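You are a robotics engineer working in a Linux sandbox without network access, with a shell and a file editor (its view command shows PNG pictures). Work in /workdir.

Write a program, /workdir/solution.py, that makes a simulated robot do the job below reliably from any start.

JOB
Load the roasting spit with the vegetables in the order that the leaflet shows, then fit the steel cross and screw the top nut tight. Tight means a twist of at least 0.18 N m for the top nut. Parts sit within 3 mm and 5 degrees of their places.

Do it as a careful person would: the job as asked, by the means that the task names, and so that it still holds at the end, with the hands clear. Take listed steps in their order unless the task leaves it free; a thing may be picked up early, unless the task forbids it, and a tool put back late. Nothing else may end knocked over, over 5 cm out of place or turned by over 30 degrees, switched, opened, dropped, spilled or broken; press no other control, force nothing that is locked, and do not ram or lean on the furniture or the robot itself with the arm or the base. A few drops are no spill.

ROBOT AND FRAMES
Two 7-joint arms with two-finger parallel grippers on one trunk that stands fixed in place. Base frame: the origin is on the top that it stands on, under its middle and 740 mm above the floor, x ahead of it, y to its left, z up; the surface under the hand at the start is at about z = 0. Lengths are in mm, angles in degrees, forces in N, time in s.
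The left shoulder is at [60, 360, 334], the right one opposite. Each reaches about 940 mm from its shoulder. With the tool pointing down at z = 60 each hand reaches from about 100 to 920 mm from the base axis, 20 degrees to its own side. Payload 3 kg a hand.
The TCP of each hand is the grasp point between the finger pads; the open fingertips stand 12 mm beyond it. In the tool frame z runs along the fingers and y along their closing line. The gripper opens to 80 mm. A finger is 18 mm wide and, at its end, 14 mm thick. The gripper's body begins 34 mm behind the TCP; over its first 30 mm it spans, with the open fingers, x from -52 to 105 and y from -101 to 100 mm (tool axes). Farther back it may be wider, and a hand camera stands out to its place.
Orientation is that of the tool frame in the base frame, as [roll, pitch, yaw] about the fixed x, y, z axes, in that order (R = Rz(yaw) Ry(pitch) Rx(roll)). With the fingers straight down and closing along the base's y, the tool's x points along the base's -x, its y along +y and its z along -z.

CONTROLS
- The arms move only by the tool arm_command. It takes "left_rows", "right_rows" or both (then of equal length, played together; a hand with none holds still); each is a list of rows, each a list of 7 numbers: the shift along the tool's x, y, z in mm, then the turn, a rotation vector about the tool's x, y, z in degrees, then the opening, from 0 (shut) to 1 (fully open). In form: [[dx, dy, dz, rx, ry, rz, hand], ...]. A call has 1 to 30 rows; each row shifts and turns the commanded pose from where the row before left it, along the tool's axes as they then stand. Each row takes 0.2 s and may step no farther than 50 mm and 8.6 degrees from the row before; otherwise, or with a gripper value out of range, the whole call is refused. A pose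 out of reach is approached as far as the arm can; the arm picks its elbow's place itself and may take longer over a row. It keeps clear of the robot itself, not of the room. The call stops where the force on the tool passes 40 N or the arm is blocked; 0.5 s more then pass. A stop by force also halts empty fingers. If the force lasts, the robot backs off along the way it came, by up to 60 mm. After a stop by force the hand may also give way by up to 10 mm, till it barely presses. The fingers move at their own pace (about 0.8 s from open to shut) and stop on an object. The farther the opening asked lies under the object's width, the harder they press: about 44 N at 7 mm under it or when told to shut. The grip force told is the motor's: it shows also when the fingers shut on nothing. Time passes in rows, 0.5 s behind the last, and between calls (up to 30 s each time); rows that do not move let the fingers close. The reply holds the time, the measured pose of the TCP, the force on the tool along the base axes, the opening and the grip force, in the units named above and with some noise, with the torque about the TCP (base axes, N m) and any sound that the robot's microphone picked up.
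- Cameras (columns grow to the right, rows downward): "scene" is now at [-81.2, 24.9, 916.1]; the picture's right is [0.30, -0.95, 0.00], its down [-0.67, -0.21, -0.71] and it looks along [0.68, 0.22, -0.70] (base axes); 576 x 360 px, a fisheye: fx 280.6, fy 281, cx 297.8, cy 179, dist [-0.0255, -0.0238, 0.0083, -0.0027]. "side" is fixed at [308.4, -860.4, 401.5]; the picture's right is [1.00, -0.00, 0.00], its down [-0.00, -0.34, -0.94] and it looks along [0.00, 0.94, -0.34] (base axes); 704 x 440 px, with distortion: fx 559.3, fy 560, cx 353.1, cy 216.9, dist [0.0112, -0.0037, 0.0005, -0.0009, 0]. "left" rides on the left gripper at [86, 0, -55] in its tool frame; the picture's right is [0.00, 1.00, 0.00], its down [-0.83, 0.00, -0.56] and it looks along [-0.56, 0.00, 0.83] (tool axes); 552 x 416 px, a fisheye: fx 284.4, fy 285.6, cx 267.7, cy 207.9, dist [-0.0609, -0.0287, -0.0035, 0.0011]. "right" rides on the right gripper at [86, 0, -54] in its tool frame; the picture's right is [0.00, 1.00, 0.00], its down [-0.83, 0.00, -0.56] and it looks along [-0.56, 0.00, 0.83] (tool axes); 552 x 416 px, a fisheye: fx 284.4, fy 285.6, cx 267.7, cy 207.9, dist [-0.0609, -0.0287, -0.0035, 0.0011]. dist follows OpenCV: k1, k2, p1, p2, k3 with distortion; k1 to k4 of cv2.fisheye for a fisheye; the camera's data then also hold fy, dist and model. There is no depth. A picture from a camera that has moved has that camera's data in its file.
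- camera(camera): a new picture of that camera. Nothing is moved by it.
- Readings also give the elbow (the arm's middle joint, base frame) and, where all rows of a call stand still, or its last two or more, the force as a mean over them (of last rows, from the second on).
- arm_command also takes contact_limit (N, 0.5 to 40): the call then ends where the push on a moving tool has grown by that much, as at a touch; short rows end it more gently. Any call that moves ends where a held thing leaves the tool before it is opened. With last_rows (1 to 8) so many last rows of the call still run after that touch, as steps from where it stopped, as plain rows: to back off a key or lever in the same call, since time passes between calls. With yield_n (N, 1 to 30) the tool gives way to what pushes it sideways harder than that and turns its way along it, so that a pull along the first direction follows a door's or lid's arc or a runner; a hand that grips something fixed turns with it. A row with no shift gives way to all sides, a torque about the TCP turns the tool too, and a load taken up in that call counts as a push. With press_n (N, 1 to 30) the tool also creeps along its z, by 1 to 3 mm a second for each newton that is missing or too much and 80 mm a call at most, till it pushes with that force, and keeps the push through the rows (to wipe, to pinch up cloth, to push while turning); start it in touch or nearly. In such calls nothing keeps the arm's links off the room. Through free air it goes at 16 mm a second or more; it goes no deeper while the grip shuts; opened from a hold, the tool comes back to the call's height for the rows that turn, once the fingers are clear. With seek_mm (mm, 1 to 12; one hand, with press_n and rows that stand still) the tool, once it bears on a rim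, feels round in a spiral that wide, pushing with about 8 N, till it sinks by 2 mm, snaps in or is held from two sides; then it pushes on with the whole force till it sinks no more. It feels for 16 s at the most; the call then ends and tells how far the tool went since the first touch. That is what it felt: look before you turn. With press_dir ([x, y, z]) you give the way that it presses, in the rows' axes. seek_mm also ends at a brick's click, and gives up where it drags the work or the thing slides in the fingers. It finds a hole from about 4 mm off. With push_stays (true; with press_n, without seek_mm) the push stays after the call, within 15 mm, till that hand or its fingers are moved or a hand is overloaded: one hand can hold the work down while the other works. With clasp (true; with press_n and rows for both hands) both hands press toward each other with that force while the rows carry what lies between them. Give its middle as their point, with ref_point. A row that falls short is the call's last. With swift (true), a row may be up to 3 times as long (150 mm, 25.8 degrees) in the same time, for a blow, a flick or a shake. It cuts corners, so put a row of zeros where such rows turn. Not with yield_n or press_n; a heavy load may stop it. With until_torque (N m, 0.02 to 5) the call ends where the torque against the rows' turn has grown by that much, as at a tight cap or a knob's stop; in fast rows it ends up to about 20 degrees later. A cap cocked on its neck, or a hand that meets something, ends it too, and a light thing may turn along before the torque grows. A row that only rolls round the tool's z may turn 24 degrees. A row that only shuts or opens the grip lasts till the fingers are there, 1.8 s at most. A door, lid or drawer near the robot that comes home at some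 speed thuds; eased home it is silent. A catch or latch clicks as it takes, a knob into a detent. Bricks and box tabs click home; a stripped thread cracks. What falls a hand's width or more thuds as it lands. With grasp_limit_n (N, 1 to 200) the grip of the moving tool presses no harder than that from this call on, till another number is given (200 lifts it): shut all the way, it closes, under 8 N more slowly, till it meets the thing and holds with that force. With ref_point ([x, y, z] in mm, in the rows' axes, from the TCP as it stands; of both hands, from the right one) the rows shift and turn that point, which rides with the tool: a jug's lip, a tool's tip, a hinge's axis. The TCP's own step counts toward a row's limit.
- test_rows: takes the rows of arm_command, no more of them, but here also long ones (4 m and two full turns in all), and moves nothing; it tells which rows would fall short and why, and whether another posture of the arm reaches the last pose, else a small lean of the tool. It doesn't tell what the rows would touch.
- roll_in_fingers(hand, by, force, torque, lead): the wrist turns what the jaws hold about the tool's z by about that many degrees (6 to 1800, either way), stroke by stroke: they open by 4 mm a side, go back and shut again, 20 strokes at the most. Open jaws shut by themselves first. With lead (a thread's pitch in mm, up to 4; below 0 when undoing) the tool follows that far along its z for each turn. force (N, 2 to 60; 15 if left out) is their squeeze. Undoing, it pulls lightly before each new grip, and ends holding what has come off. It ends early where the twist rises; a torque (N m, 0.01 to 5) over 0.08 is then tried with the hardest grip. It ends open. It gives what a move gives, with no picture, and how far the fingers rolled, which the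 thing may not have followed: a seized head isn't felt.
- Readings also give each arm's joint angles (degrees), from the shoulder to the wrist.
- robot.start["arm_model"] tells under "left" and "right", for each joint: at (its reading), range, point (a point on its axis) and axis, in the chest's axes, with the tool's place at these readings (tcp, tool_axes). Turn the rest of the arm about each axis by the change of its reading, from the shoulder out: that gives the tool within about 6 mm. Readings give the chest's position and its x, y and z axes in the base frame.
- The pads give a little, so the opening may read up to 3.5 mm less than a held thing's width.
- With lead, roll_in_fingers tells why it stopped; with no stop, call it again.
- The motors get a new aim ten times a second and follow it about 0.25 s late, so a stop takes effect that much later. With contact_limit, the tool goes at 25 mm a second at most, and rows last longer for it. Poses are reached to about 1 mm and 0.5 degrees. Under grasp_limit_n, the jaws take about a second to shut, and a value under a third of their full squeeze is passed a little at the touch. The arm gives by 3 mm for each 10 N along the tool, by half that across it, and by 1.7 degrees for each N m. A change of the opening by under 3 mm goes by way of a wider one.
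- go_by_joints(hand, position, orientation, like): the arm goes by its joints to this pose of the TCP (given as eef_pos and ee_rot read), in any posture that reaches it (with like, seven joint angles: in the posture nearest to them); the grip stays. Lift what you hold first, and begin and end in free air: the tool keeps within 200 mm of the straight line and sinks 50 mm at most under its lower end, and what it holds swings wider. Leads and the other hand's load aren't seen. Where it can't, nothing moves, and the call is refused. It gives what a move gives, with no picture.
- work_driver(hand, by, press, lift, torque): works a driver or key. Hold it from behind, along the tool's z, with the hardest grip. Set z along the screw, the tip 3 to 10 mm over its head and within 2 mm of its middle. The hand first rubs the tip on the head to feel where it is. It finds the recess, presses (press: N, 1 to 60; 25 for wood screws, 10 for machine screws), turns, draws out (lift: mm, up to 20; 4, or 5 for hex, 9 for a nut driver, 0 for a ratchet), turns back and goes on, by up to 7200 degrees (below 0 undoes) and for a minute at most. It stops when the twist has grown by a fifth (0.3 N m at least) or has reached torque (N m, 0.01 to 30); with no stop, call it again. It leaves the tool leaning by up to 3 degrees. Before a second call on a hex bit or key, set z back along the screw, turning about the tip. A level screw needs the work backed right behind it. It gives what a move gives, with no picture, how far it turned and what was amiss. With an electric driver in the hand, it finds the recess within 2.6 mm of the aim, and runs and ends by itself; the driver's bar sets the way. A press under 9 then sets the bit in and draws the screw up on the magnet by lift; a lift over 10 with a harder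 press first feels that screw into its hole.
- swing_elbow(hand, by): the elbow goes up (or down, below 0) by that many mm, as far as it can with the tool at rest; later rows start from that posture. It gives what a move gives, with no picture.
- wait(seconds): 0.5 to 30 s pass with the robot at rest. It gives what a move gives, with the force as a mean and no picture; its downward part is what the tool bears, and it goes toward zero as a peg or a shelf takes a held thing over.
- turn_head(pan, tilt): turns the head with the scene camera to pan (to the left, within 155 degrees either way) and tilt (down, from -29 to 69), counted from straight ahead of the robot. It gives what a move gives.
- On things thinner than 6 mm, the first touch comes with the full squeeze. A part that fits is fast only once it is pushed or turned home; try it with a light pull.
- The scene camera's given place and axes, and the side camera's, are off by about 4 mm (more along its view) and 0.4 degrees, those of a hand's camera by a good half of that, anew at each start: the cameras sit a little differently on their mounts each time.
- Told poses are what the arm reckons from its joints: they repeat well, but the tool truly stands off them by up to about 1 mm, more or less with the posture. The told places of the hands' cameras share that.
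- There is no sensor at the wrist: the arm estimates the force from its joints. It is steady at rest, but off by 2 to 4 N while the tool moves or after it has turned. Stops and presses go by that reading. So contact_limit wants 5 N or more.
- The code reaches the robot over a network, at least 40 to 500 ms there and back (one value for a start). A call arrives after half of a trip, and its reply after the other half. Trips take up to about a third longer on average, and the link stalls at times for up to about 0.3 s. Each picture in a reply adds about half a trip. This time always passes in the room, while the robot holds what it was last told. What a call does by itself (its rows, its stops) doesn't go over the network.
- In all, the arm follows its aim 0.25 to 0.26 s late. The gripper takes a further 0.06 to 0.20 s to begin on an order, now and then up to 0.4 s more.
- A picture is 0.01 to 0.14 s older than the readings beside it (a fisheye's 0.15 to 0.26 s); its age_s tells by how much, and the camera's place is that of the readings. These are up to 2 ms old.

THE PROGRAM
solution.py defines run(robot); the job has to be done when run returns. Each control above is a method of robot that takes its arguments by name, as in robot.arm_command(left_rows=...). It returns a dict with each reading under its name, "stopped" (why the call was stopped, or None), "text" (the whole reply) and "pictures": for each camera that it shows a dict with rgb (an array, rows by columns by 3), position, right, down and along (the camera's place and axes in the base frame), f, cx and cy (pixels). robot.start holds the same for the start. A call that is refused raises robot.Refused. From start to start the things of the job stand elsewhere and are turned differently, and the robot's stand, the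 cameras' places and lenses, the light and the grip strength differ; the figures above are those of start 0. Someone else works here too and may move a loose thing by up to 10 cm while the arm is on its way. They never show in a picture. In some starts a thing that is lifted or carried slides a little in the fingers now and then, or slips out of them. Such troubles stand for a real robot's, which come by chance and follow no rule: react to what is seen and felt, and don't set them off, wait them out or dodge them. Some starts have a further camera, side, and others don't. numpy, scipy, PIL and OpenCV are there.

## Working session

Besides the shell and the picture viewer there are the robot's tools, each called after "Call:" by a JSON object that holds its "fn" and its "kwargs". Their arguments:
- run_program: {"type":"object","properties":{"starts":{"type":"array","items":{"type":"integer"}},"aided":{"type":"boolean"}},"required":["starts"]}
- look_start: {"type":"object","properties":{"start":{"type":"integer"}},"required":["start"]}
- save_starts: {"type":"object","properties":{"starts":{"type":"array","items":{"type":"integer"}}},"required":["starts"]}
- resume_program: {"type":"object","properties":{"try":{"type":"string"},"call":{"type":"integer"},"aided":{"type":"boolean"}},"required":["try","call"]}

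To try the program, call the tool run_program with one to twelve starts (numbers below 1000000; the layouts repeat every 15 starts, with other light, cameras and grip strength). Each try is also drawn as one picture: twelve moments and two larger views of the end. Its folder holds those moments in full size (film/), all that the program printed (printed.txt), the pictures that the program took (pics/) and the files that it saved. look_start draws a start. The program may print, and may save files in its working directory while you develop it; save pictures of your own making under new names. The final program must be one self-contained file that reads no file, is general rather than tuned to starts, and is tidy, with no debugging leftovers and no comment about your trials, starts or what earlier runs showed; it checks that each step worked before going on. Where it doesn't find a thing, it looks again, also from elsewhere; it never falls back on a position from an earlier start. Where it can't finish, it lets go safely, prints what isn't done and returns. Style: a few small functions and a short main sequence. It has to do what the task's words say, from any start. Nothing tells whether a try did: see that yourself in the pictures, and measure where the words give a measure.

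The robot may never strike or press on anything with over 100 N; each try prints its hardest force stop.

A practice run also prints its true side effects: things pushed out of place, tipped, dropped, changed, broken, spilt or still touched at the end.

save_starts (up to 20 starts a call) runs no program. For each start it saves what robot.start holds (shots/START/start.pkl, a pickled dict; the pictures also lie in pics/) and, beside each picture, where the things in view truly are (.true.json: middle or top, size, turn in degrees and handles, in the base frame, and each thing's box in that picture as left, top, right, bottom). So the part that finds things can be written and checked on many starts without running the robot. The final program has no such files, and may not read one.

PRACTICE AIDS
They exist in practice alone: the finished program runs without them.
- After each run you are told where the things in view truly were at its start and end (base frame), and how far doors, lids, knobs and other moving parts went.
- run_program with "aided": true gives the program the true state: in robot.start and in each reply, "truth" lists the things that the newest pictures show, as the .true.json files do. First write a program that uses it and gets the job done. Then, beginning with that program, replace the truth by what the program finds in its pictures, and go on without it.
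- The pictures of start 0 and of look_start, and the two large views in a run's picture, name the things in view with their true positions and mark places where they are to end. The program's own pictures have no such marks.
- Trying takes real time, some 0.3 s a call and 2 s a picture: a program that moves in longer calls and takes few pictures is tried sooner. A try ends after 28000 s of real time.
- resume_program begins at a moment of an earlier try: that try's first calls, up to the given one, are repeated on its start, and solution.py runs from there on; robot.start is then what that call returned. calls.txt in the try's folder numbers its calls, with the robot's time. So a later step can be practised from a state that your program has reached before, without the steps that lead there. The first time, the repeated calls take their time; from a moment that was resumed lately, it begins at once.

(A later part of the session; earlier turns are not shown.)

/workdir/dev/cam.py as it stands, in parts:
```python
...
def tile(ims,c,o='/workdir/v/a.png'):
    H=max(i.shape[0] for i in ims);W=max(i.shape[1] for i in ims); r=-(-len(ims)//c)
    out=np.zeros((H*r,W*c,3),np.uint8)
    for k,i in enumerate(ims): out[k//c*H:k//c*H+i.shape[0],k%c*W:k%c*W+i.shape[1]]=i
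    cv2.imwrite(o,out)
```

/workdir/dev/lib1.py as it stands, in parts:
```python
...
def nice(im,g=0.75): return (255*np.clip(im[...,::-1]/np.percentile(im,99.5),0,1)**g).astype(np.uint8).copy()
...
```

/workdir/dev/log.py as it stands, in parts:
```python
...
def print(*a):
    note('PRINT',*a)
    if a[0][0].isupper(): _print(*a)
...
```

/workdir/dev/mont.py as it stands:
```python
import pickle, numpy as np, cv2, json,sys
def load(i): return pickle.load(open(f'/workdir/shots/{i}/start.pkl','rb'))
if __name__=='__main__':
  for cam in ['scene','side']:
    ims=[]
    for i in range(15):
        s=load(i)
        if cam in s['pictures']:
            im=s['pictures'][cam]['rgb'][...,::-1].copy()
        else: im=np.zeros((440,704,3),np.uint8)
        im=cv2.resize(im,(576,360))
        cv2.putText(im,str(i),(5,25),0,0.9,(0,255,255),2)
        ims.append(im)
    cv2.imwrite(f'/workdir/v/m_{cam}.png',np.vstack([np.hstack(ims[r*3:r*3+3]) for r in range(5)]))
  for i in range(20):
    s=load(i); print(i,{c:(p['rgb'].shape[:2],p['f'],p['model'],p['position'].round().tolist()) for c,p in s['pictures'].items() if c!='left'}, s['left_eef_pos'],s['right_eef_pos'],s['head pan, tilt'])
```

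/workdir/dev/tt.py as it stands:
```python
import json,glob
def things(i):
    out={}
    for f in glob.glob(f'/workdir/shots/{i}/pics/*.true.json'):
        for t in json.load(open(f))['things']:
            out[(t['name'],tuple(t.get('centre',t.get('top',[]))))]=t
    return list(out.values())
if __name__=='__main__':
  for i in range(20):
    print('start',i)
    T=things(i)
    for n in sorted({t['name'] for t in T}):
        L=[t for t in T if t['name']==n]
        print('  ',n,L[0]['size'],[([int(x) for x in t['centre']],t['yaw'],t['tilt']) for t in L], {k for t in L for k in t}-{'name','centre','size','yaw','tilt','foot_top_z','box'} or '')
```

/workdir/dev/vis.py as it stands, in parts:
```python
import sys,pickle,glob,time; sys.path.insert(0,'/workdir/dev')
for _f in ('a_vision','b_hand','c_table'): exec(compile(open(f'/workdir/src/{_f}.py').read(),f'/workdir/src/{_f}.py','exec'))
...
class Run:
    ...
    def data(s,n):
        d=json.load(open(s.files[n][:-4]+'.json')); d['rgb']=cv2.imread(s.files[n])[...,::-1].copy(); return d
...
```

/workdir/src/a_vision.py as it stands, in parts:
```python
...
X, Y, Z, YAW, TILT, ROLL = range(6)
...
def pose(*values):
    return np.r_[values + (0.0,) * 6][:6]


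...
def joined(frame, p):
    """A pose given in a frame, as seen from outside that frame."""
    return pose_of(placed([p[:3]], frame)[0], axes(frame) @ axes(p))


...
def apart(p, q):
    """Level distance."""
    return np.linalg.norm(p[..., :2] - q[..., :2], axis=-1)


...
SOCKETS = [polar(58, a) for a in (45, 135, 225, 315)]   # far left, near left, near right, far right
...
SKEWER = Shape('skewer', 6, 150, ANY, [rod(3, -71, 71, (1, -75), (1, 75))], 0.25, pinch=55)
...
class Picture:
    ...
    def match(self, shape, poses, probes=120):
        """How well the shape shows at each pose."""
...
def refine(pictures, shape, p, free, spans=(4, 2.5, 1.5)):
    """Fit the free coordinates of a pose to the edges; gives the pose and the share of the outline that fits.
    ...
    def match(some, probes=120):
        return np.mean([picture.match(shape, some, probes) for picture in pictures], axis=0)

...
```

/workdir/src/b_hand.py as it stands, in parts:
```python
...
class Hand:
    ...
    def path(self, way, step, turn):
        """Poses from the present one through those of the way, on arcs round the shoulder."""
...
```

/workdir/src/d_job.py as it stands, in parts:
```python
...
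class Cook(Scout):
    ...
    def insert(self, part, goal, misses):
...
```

```bash
cd /workdir; cat > dev/seats.py <<'E'
import re,glob,sys,numpy as np
from collections import defaultdict
D=defaultdict(list)
for f in sorted(glob.glob('/workdir/runs/0[12][0-9]_*/log.txt')):
    if int(f.split('/')[-2][:3])<int(sys.argv[1]): continue
    for l in open(f):
        m=re.match(r'seated (\w+) \[(.*)\] ([\d.]+) (\w+)',l)
        if m:
            v=np.array(m[2].split(),float); D[m[1]].append((np.hypot(*v[:2]),float(m[3]),m[4],f.split('/')[-2]))
for k,v in D.items():
    a=np.array([x[:2] for x in v]); print(k,len(v),'off pct',np.percentile(a[:,0],[50,90,99]).round(1),'q pct',np.percentile(a[:,1],[1,5,10,50]).round(2))
    if k in('skewer','sleeve'):
        for x in v:
            if x[0]>2.2 or x[1]<.45: print('   ',round(x[0],1),round(x[1],2),x[2],x[3])
E
python dev/seats.py 17
```

```text
sleeve 49 off pct [0.8 1.3 1.8] q pct [0.38 0.41 0.45 0.55]
    0.7 0.38 True 018_start50
    0.6 0.4 True 023_start10
    0.1 0.38 True 023_start5
    1.0 0.43 True 024_start62
    0.4 0.43 True 024_start65
skewer 358 off pct [1.7 3.  5.1] q pct [0.08 0.12 0.17 0.57]
    2.5 0.56 True 017_start30
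    2.3 0.64 True 017_start31
    2.5 0.68 True 017_start31
    2.3 0.54 True 017_start32
    2.5 0.57 True 017_start32
    2.9 0.64 True 017_start33
    1.4 0.41 True 017_start33
    2.1 0.4 True 017_start34
    2.7 0.56 True 017_start34
    2.5 0.48 True 017_start35
    2.3 0.82 True 017_start37
    2.5 0.67 True 017_start41
    3.4 0.43 True 018_start42
    2.9 0.67 True 018_start42
    1.2 0.43 True 018_start42
    2.2 0.36 True 018_start43
    0.6 0.4 True 018_start43
    2.5 0.49 True 018_start43
    2.2 0.5 True 018_start43
    2.7 0.68 True 018_start43
    0.6 0.4 True 018_start43
    1.0 0.43 True 018_start44
    2.5 0.6 True 018_start45
    3.8 0.57 True 018_start48
    4.1 0.47 True 018_start48
    3.4 0.6 True 018_start48
    2.3 0.48 True 018_start48
    1.3 0.13 True 018_start50
    2.2 0.12 True 018_start50
    1.1 0.08 True 018_start50
    2.0 0.18 True 018_start50
    2.4 0.62 True 018_start53
    2.3 0.63 True 018_start53
    2.2 0.61 True 018_start54
    5.0 0.38 True 018_start54
    2.5 0.56 True 018_start57
    3.0 0.49 True 018_start57
    2.7 0.52 True 018_start57
    6.1 0.6 True 018_start57
    0.4 0.4 True 018_start58
    3.8 0.35 True 018_start58
    3.1 0.53 True 018_start59
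    2.3 0.51 True 023_start0
    5.3 0.52 True 023_start0
    3.3 0.62 True 023_start0
    2.8 0.58 True 023_start1
    3.5 0.49 True 023_start1
    5.5 0.65 True 023_start1
    2.7 0.56 True 023_start1
    0.4 0.21 True 023_start10
    1.2 0.13 True 023_start10
    0.4 0.09 True 023_start10
    2.4 0.25 True 023_start10
    3.0 0.52 True 023_start11
    2.6 0.58 True 023_start11
    2.5 0.16 True 023_start11
    1.7 0.12 True 023_start11
    4.5 0.12 True 023_start11
    1.0 0.15 True 023_start11
    1.7 0.18 True 023_start2
    1.5 0.12 True 023_start2
    1.8 0.17 True 023_start2
    1.5 0.12 True 023_start2
    4.2 0.54 True 023_start2
    2.5 0.51 True 023_start2
    3.9 0.16 True 023_start2
    1.4 0.1 True 023_start2
    2.4 0.16 True 023_start2
    3.5 0.18 True 023_start2
    2.8 0.54 True 023_start2
    3.0 0.6 True 023_start3
    0.9 0.11 True 023_start4
    2.0 0.11 True 023_start4
    2.1 0.1 True 023_start4
    1.6 0.06 True 023_start4
    2.0 0.18 True 023_start4
    0.4 0.08 True 023_start4
    1.0 0.09 True 023_start4
    2.5 0.15 True 023_start4
    1.7 0.1 True 023_start5
    1.4 0.09 True 023_start5
    1.2 0.06 True 023_start5
    3.4 0.08 True 023_start5
    2.7 0.66 True 023_start5
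    4.7 0.7 True 023_start5
    1.7 0.09 True 023_start6
    1.1 0.08 True 023_start6
    1.4 0.12 True 023_start6
    1.9 0.08 True 023_start6
    2.6 0.5 True 023_start6
    1.3 0.16 True 023_start6
    2.6 0.08 True 023_start6
    2.7 0.17 True 023_start6
    4.2 0.17 True 023_start6
    4.7 0.71 True 023_start6
    2.9 0.61 True 023_start6
    3.5 0.45 True 023_start7
    2.6 0.59 True 023_start7
    2.2 0.46 True 023_start8
    2.7 0.35 True 023_start8
    3.6 0.46 True 023_start8
    3.5 0.49 True 023_start9
    2.6 0.46 True 024_start60
    3.0 0.35 True 024_start60
    3.2 0.46 True 024_start61
    3.6 0.54 True 024_start61
    2.6 0.59 True 024_start62
    3.0 0.49 True 024_start62
    2.4 0.58 True 024_start62
    2.7 0.59 True 024_start62
    4.0 0.66 True 024_start63
    4.6 0.54 True 024_start63
    4.0 0.61 True 024_start63
    2.3 0.47 True 024_start64
    4.7 0.42 True 024_start64
    2.7 0.49 True 024_start65
    3.1 0.56 True 024_start65
    2.4 0.53 True 024_start65
    2.8 0.51 True 024_start66
    3.1 0.46 True 024_start66
    2.2 0.57 True 024_start66
    3.1 0.16 True 024_start67
    3.0 0.07 True 024_start67
    2.6 0.18 True 024_start67
    2.7 0.14 True 024_start67
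    5.2 0.4 True 024_start68
    3.4 0.6 True 024_start69
    2.5 0.6 True 024_start69
    2.8 0.48 True 024_start70
    2.2 0.51 True 024_start71
    2.7 0.56 True 024_start71
    3.1 0.4 True 024_start71
onion 145 off pct [0.9 1.7 2.6] q pct [0.32 0.35 0.38 0.53]
potato 150 off pct [1.  2.5 6.7] q pct [0.11 0.17 0.39 0.58]
carrot 140 off pct [0.9 1.7 2.8] q pct [0.48 0.57 0.6  0.67]
cross 38 off pct [0.6 1.3 3. ] q pct [0.2  0.23 0.51 0.66]
nut 33 off pct [0.9 2.1 2.8] q pct [0.59 0.63 0.68 0.78]
```

```bash
cd /workdir; cat > dev/rodins.py <<'E'
import re,glob,sys,numpy as np
for f in sorted(glob.glob('/workdir/runs/0[123][0-9]_*/log.txt')):
    if int(f.split('/')[-2][:3])<int(sys.argv[1]): continue
    out=[];cur=None
    for l in open(f):
        if l.startswith('PICK'): cur=None
        m=re.match(r'INSERT (skewer|sleeve) (\w+) \[(.*)\] \[(.*)\]',l)
        if m:
            t=float(m[4].split()[4])
            if cur is None: cur=[m[1][:2]+m[2][0].upper()+'%d'%t+':']; out.append(cur)
            cur.append('i')
        if cur is None: continue
        if l.startswith('pan ['): cur.append('P')
        if 'seek_mm' in l: cur.append('s')
        if 'does not go home' in l: cur.append('X')
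        if 'slipped' in l and l.startswith('PRINT'): cur.append('(slip)')
        if 'INJECT' in l: cur.append('(inj)')
        if l.startswith('SET DOWN'): cur.append('D')
        m=re.match(r'seated \w+ \[(.*)\] ([\d.]+)',l)
        if m: cur.append('+' if float(m[2])>.32 else '-')
    print(f.split('/')[-2],' '.join(''.join(c) for c in out if not re.fullmatch(r'....?.?:i\++',''.join(c)) or abs(int(c[0][3:-1]))>45))
E
python dev/rodins.py 17; cat dev/inject.py dev/plan_rods.py
```

```text
017_start30 
017_start31 
017_start32 
017_start33 
017_start34 
017_start35 
017_start36 
017_start37 skL64:i+
017_start38 
017_start39 
017_start40 
017_start41 
018_start42 
018_start43 
018_start44 
018_start45 
018_start48 
018_start50 skR0:i(slip)----
018_start52 
018_start53 skR0:iPi++ skR0:iPiPiPi++ skR0:iPi++
018_start54 
018_start57 
018_start58 
018_start59 
019_start53 
020_start53 
021_start53 
022_start3 
022_start53 
022_start7 
023_start0 slR0:i(inj)(slip) slR-40:iPiPiPi+ skR0:i(inj)(slip) skR0:i(inj)(slip)
023_start1 skR0:i(inj)(slip) skR0:i(inj)(slip) skL-39:i++ skL64:i++
023_start10 skR0:i(inj)(slip)----
023_start11 skR0:i(inj)(slip)----
023_start2 skR0:i(inj)(slip)---- skR0:i(inj)(slip)---- skR53:i++
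023_start3 skR0:i(inj)(slip)
023_start4 skR0:i(inj)(slip)---- skR0:i(inj)(slip)----
023_start5 skR0:i(inj)(slip)---- skR0:i(inj)(slip)
023_start6 slR0:i(inj)(slip) slL64:iPiPi+ skR0:i(inj)(slip)---- skR0:i(inj)(slip)---- skR64:iPiPiPis++ skR-39:i++
023_start7 skR0:i(inj)(slip) skL-40:i++
023_start8 slR0:i(inj)(slip) slL-20:i skR0:i(inj)(slip) skL-39:i++
023_start9 skR0:i(inj)(slip) skR0:is++ skL64:i(inj)(slip) skL-40:is++
024_start60 skR0:i(slip) skL64:iPiPisXisXD skL64:iPiPi++ skR64:iPi++
024_start61 
024_start62 
024_start63 
024_start64 
024_start65 
024_start66 
024_start67 skR0:i(slip)---- skL64:iPi++ skL63:i++
024_start68 
024_start69 
024_start70 
024_start71 


# ---- development: drops on purpose
_plan={}; _rng=[]; _rows=Hand.rows; _try_move=Hand.try_move
def _dropping_move(self,*way,**o):
    if not _rng:
        _rng.append(np.random.default_rng(SEED+int(self.robot.start['pictures']['scene']['rgb'].sum()))); r=_rng[0]
        for k in PLAN(r): _plan.setdefault(int(k),[]).append(r.choice(['lift','go','go']))
    k=len(self.table.fitted)
    if self.load and _plan.get(k) and (way[-1][Z]-self.pose[Z]>100 if _plan[k][-1]=='lift' else apart(way[-1],self.pose)>60):
        _plan[k].pop(); note('INJECT',k,self.pose)
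        def rows(path):
            d=_rows(self,path); r=list(d.values())[0]
            for row in r[int(_rng[0].uniform(.1,.7)*(len(r)-1)):]: row[6]=(self.load.shape.width+8)/80
            del self.rows; return d
        self.rows=rows
    return _try_move(self,*way,**o)
Hand.try_move=_dropping_move
SEED=1
_fit=Cook.fit
def _go_on(self,part):
    try: _fit(self,part)
    except Stuck as e:
        print('FAILED',e); self.table.fitted.append(part); self.table.loose.remove((self.table.missing(part.shape)+self.table.all(part.shape))[0])
Cook.fit=_go_on
PLAN=lambda r:[0,*r.choice([1,2,3,4],2,replace=False)][r.integers(2):]
_leaflet=leaflet
leaflet=lambda:_leaflet()[:5]
```

```bash
cd /workdir/dev; cat vis.py; cat > /tmp/z.py <<'E'
import sys; sys.path.insert(0,'/workdir/dev')
from vis import *
r=Run('024_start60'); ims=[]
for a in (218,256,265,414,468,472,488):
    n=min(k for k in r.ns if k>=a); im=nice(r.data(n)['rgb']); im=cv2.resize(im,(552,416))[250:370,210:310]; im=cv2.resize(im,None,fx=4,fy=4,interpolation=cv2.INTER_CUBIC); cv2.putText(im,str(n),(5,20),0,.7,(0,255,0),2); ims.append(im)
tile(ims,4)
E
python /tmp/z.py
```

```text
import sys,pickle,glob,time; sys.path.insert(0,'/workdir/dev')
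for _f in ('a_vision','b_hand','c_table'): exec(compile(open(f'/workdir/src/{_f}.py').read(),f'/workdir/src/{_f}.py','exec'))
from cam import nice,tile
def note(*a): pass
from mont import load
from tt import things
np.set_printoptions(precision=2, suppress=True, linewidth=170)
def canvas(d,s=2): return cv2.resize(nice(d['rgb']),None,fx=s,fy=s,interpolation=cv2.INTER_CUBIC)
def draw(im,pic,shape,p,s=2,col=(0,255,0),txt=None):
    px,_=pic.trace(pic.outline(shape,p),p)
    for q in px: cv2.circle(im,(int((q.real+.5)*s),int((q.imag+.5)*s)),1 if s>2 else 0,col,-1)
    if txt: q=px.mean(); cv2.putText(im,txt,(int(q.real*s)+5,int(q.imag*s)),0,.4,(0,255,255),1)
import json,os
class Run:
    def __init__(s,d):
        s.d=d if d.startswith('/') else '/workdir/runs/'+d; s.log=pickle.load(open(s.d+'/log.pkl','rb'))
        fs=sorted([f for f in glob.glob(s.d+'/pics/*.png') if not os.path.basename(f).startswith('000_')],key=lambda f:int(os.path.basename(f).split('_')[0]))
        cams=[l for l in s.log if l[1]=='camera']; assert len(fs)==len(cams),(len(fs),len(cams))
        s.files={l[0]:f for l,f in zip(cams,fs)}; s.truth={l[0]:l[3].get('truth',[]) for l in cams}; s.looks={l[0]:l[3] for l in s.log if l[1]=='look'}; s.ns=list(s.files)
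    def data(s,n):
        d=json.load(open(s.files[n][:-4]+'.json')); d['rgb']=cv2.imread(s.files[n])[...,::-1].copy(); return d
    def pic(s,n):
        d=s.data(n); p=Picture(d); p.data=d
        if n in s.looks: p=p.moved(s.looks[n]['position'],s.looks[n]['axes']); p.hand=s.looks[n]['hand']
        return p
```

View /workdir/v/a.png

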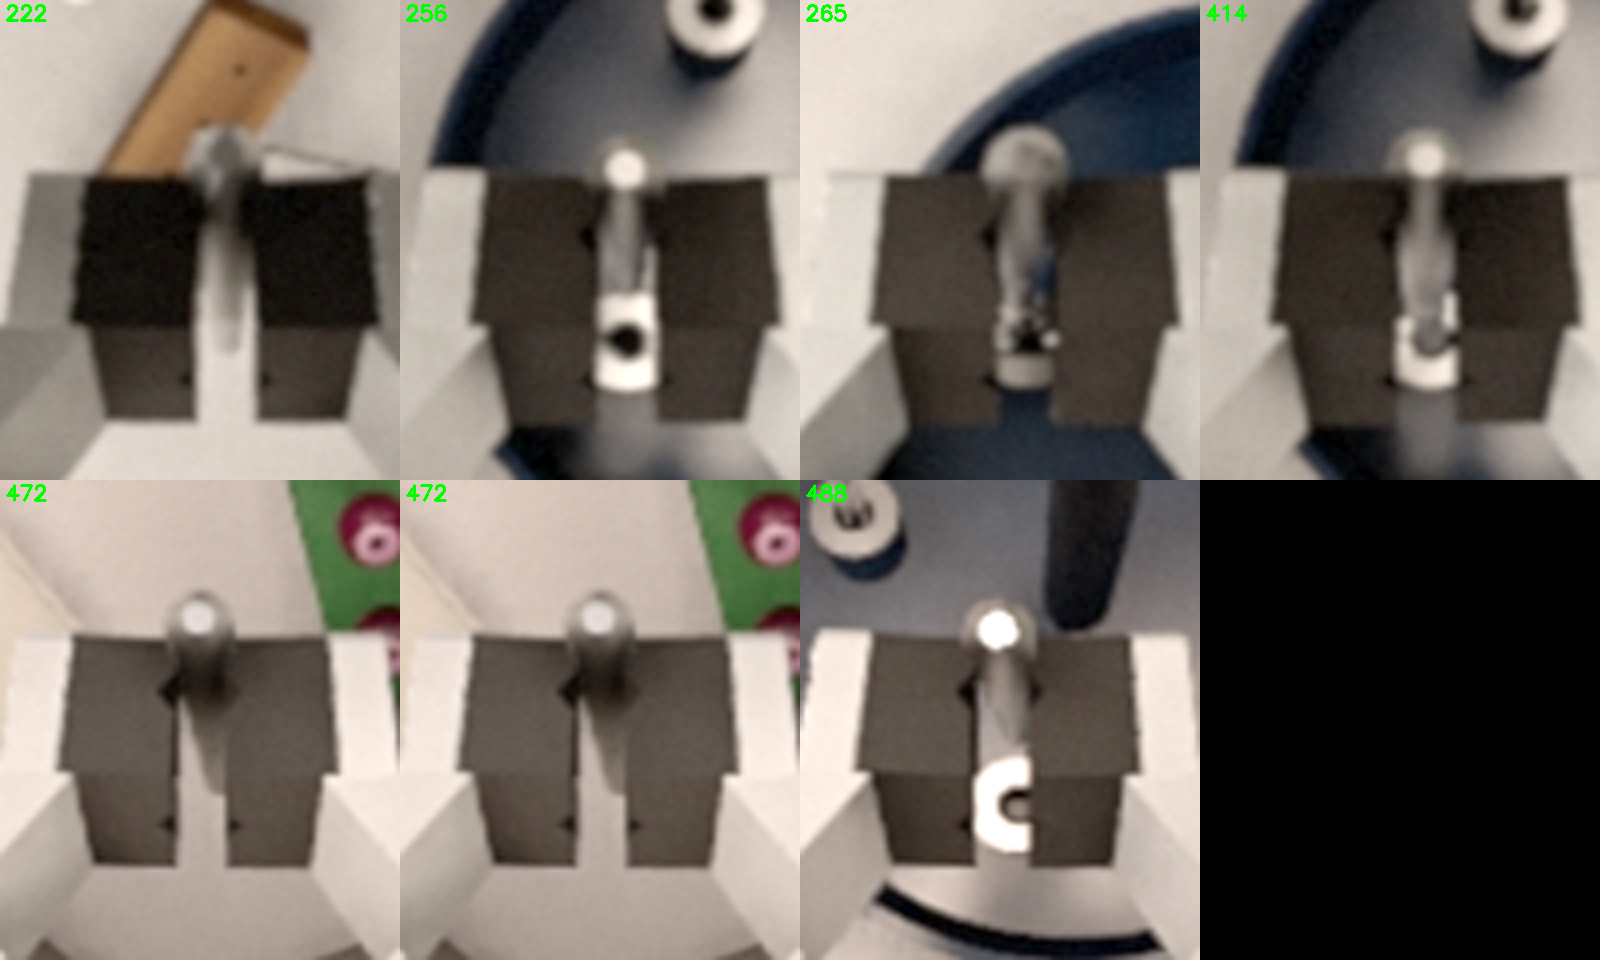

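```bash
cd /workdir/dev; cat > seatsk.py <<'E'
from vis import *
import re
for d in sorted(glob.glob('/workdir/runs/02[34]_*')):
    r=Run(d); pan={}; out=[]; n=0
    for l in open(d+'/log.txt'):
        m=re.match(r"   #(\d+) camera \{'camera': '(\w+)",l)
        if m: n=int(m[1]); side=m[2]
        if l.startswith('pan ['): pan[side]=np.array(l[5:l.index(']')].split(),float)[:6]
        m=re.match(r'INSERT skewer (\w+) \[(.*)\] \[(.*)\]',l)
        if m: g=joined(np.array(m[2].split(),float),np.array(m[3].split(),float))
        m=re.match(r'seated skewer \[(.*)\] ([\d.]+)',l)
        if m:
            seat=min((joined(pan[side],pose(*s,87)) for s in SOCKETS),key=lambda s:apart(s,g))
            pic=r.pic(n); seen,q=refine([pic],SKEWER,seat,(X,Y,YAW,TILT,ROLL),(6,4,2.5,1.5))
            f=joined(seen,pose(0,0,-60)); f0=joined(seat,pose(0,0,-60))
            out.append('%.2f>%.2f/%.1f'%(float(m[2]),q,apart(f,f0)))
    print(d[-11:],' '.join(out))
E
OMP_NUM_THREADS=1 python seatsk.py
```

```text
/023_start0 0.56>0.58/0.7 0.51>0.60/0.2 0.52>0.65/0.8 0.62>0.67/0.9
/023_start1 0.58>0.72/0.9 0.52>0.58/0.6 0.60>0.60/0.8 0.64>0.63/0.9 0.51>0.43/1.1 0.49>0.65/0.9 0.65>0.64/0.4 0.56>0.66/1.0
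023_start10 0.57>0.62/0.3 0.50>0.56/0.2 0.60>0.59/0.5 0.61>0.61/0.8 0.54>0.54/0.9 0.48>0.52/1.7 0.21>0.25/1.8 0.13>0.16/1.1 0.09>0.12/0.6 0.25>0.22/1.6
023_start11 0.52>0.62/0.8 0.58>0.57/1.2 0.51>0.60/1.2 0.70>0.69/1.3 0.16>0.21/1.2 0.12>0.09/2.0 0.12>0.18/2.0 0.15>0.19/1.7 0.58>0.54/0.2 0.58>0.55/0.9
/023_start2 0.18>0.17/1.7 0.12>0.12/1.6 0.17>0.15/2.3 0.12>0.11/1.5 0.54>0.65/0.9 0.51>0.58/0.4 0.66>0.63/0.1 0.67>0.67/1.1 0.16>0.21/0.7 0.10>0.09/1.7 0.16>0.18/2.3 0.18>0.23/1.6 0.50>0.46/2.2 0.54>0.63/0.9
/023_start3 0.55>0.60/0.7 0.60>0.64/0.4 0.60>0.60/1.9 0.66>0.69/1.5 0.61>0.62/0.1 0.61>0.59/1.1
/023_start4 0.54>0.56/0.2 0.52>0.56/1.2 0.11>0.11/1.1 0.11>0.07/1.5 0.10>0.15/2.5 0.06>0.08/1.7 0.57>0.56/0.4 0.62>0.67/0.1 0.18>0.18/1.6 0.08>0.09/0.3 0.09>0.09/0.4 0.15>0.18/1.6
/023_start5 0.10>0.14/1.7 0.09>0.11/1.7 0.06>0.07/1.3 0.08>0.09/1.8 0.57>0.58/0.3 0.56>0.57/0.3 0.66>0.65/0.5 0.70>0.72/1.2
/023_start6 0.09>0.07/1.6 0.08>0.10/2.3 0.12>0.09/0.4 0.08>0.12/1.4 0.62>0.71/0.6 0.50>0.60/1.2 0.63>0.60/0.9 0.70>0.68/1.1 0.16>0.21/0.7 0.08>0.11/2.0 0.17>0.22/1.3 0.17>0.19/1.6 0.49>0.50/2.1 0.60>0.65/0.3 0.71>0.65/1.5 0.61>0.63/1.5
/023_start7 0.71>0.71/0.4 0.54>0.58/0.8 0.55>0.53/1.4 0.64>0.64/1.6 0.57>0.67/0.6 0.63>0.69/0.8 0.45>0.54/0.7 0.59>0.73/0.8
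/023_start8 0.46>0.53/1.0 0.54>0.57/0.8 0.35>0.41/3.1 0.58>0.61/0.5 0.62>0.63/0.2 0.49>0.53/2.4 0.46>0.66/1.2 0.57>0.61/2.8
/023_start9 0.61>0.59/0.6 0.61>0.61/0.5 0.60>0.60/0.4 0.66>0.64/0.6 0.54>0.64/0.6 0.47>0.50/1.2 0.49>0.46/2.3 0.73>0.67/0.7
024_start60 0.53>0.56/0.4 0.59>0.49/3.8 0.46>0.61/0.4 0.63>0.68/1.1 0.73>0.73/0.1 0.59>0.59/0.6 0.79>0.83/3.3 0.35>0.57/10.1
024_start61 0.67>0.70/0.2 0.59>0.61/1.6 0.54>0.62/0.8 0.64>0.66/0.7 0.52>0.65/0.4 0.46>0.55/0.6 0.57>0.69/1.1 0.54>0.60/0.9
024_start62 0.62>0.65/0.4 0.59>0.62/0.7 0.65>0.63/0.8 0.49>0.69/1.2 0.58>0.71/1.5 0.59>0.56/0.6 0.59>0.63/0.4 0.51>0.53/0.8
024_start63 0.66>0.73/0.9 0.45>0.63/0.3 0.54>0.53/1.5 0.61>0.71/0.9 0.57>0.61/1.1 0.70>0.70/0.6 0.67>0.62/0.5 0.64>0.64/1.7
024_start64 0.47>0.41/1.8 0.57>0.59/0.5 0.47>0.55/0.4 0.52>0.61/0.4 0.49>0.53/0.8 0.54>0.58/1.0 0.61>0.64/0.9 0.42>0.62/2.5
024_start65 0.49>0.56/0.3 0.54>0.52/1.0 0.67>0.61/1.2 0.63>0.61/0.6 0.55>0.60/0.6 0.53>0.54/1.2 0.56>0.55/1.0 0.53>0.54/1.5
024_start66 0.58>0.63/0.2 0.55>0.59/0.9 0.51>0.57/0.6 0.61>0.56/0.9 0.52>0.57/0.5 0.46>0.59/0.9 0.61>0.62/1.9 0.57>0.57/0.7
024_start67 0.67>0.72/0.5 0.59>0.67/0.2 0.57>0.63/4.1 0.68>0.72/1.1 0.16>0.19/0.8 0.07>0.09/1.4 0.18>0.21/0.7 0.14>0.20/2.0 0.83>0.72/1.2 0.77>0.70/1.6 0.59>0.51/2.7 0.59>0.77/1.8
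024_start68 0.60>0.63/0.9 0.52>0.54/0.7 0.52>0.54/2.1 0.60>0.65/1.1 0.72>0.70/0.4 0.58>0.62/1.3 0.59>0.63/0.8 0.40>0.39/2.6
024_start69 0.47>0.65/0.5 0.60>0.66/1.2 0.60>0.62/1.0 0.67>0.64/1.3 0.72>0.74/0.4 0.59>0.57/1.0 0.62>0.66/0.3 0.48>0.58/2.1
024_start70 0.64>0.59/0.4 0.65>0.65/0.8 0.48>0.58/0.4 0.62>0.67/2.1 0.57>0.58/0.5 0.54>0.54/0.5 0.58>0.66/1.2 0.56>0.56/0.7
024_start71 0.53>0.54/1.6 0.52>0.55/1.3 0.51>0.50/1.0 0.66>0.64/1.4 0.56>0.56/1.6 0.59>0.55/1.3 0.65>0.63/0.8 0.40>0.46/1.8
```

```bash
cd /workdir; cat > dev/gbj.py <<'E'
import pickle,glob,numpy as np
A=[]
for f in sorted(glob.glob('/workdir/runs/02[34]_*/log.pkl'))+sorted(glob.glob('/workdir/runs/01[78]_*/log.pkl')):
    log=pickle.load(open(f,'rb')); last=None
    for n,name,kw,r in log:
        if name=='go_by_joints':
            h=kw['hand']; q0=np.array(last[h+'_joint angles']); q1=np.array(r[h+'_joint angles'])
            A.append((abs(q1-q0).max(),f.split('/')[-2],n,h,q0.round().astype(int).tolist(),q1.round().astype(int).tolist(),np.round(kw['position']).tolist(),r['stopped']))
        if 'left_joint angles' in r: last=r
print(len(A),np.percentile([a[0] for a in A],[50,90,99]))
for a in sorted(A,reverse=True)[:28]: print(round(a[0]),*a[1:])
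E
python dev/gbj.py
```

```text
3429 [13.8   23.    42.888]
152 023_start0 1481 right [-97, 33, 123, 159, -30, 37, -30] [55, -22, -25, 160, -1, 33, -52] [385.0, -139.0, 226.0] None
149 024_start68 223 left [122, 51, -123, 160, 46, 84, -181] [-26, -33, 26, 162, 26, 68, -163] [333.0, 330.0, 223.0] None
122 023_start8 1911 right [-28, -26, 101, 125, 14, 73, -37] [94, 6, -17, 126, -8, 72, -19] [190.0, 79.0, 225.0] None
69 023_start5 222 right [-16, -18, 89, 123, -13, 64, 75] [53, 1, 24, 122, -31, 70, 88] [251.0, 121.0, 313.0] None
67 018_start53 269 left [-127, -64, 82, 145, 52, 60, 50] [-91, -15, 45, 149, -14, 41, 98] [324.0, 698.0, 225.0] None
65 023_start5 278 left [100, -9, -67, 140, 9, 47, -109] [35, -4, -2, 140, 20, 48, -117] [430.0, 79.0, 226.0] None
64 017_start38 199 left [-126, -57, 82, 146, 47, 55, 54] [-86, -13, 40, 149, -17, 42, 101] [326.0, 698.0, 225.0] None
62 018_start45 294 right [-2, 9, 66, 131, -12, 46, -62] [60, 4, 3, 131, -1, 45, -70] [294.0, 106.0, 225.0] None
60 023_start5 317 left [96, -8, -63, 140, 11, 47, -110] [36, -4, -3, 140, 20, 48, -116] [430.0, 80.0, 225.0] None
60 024_start67 44 left [67, -22, -63, 144, -10, 64, -144] [7, -10, -4, 144, 8, 64, -160] [437.0, 318.0, 225.0] None
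58 023_start8 1908 right [-31, 13, 104, 144, 108, -24, -126] [17, -13, 51, 159, 58, 0, -68] [319.0, 8.0, 224.0] None
58 024_start67 29 left [65, -21, -62, 145, -10, 64, -144] [7, -10, -4, 145, 8, 63, -160] [435.0, 318.0, 224.0] None
58 018_start52 28 left [66, -23, -62, 146, -12, 64, -143] [8, -11, -4, 146, 8, 64, -160] [429.0, 313.0, 225.0] None
58 017_start37 430 left [67, -23, -62, 146, -11, 64, -143] [9, -11, -4, 146, 8, 64, -160] [427.0, 305.0, 224.0] None
58 017_start37 264 left [67, -23, -62, 146, -11, 64, -143] [9, -11, -4, 146, 9, 64, -160] [428.0, 305.0, 225.0] None
53 017_start30 281 right [3, 7, 61, 131, -9, 46, -57] [56, 4, 8, 131, -1, 45, -63] [294.0, 105.0, 224.0] None
53 023_start8 1881 right [8, 16, 63, 126, -20, 48, 58] [60, 8, 10, 126, -2, 46, 45] [246.0, 152.0, 224.0] None
50 023_start5 273 left [11, -63, 71, 169, 35, 50, 36] [35, -38, 35, 170, -15, 44, 72] [251.0, 116.0, 225.0] None
50 023_start4 366 right [19, 14, 57, 123, -4, 74, 21] [67, 8, 7, 123, 6, 74, 13] [165.0, 93.0, 224.0] None
50 018_start45 577 left [7, 19, 62, 123, -22, 50, -22] [55, 9, 12, 124, -3, 47, -35] [272.0, -155.0, 225.0] None
50 023_start5 312 left [11, -63, 71, 169, 35, 50, 36] [35, -38, 36, 170, -14, 44, 72] [250.0, 115.0, 225.0] None
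50 023_start4 428 right [20, 14, 56, 123, -4, 74, 20] [68, 8, 7, 123, 6, 74, 13] [164.0, 93.0, 224.0] None
49 024_start60 562 right [16, 11, 55, 128, -12, 47, -55] [65, 6, 6, 128, -1, 46, -62] [233.0, 148.0, 225.0] None
47 024_start67 594 left [3, -19, -53, 148, -46, 52, 118] [-45, -12, -6, 150, -32, 44, 108] [297.0, 712.0, 225.0] None
47 023_start8 1850 right [7, 16, 64, 126, -19, 48, 58] [53, 8, 17, 126, -2, 47, 46] [246.0, 152.0, 225.0] None
47 023_start8 1847 right [-2, -15, 69, 155, 49, 5, -58] [23, -10, 35, 159, 2, 0, -22] [325.0, 33.0, 225.0] None
47 023_start9 842 left [77, -23, -47, 136, 10, 90, -137] [30, -15, -4, 135, 21, 94, -150] [328.0, 145.0, 334.0] None
47 023_start4 397 right [22, 13, 55, 123, -3, 74, 20] [67, 8, 8, 123, 6, 74, 13] [166.0, 93.0, 225.0] None
```

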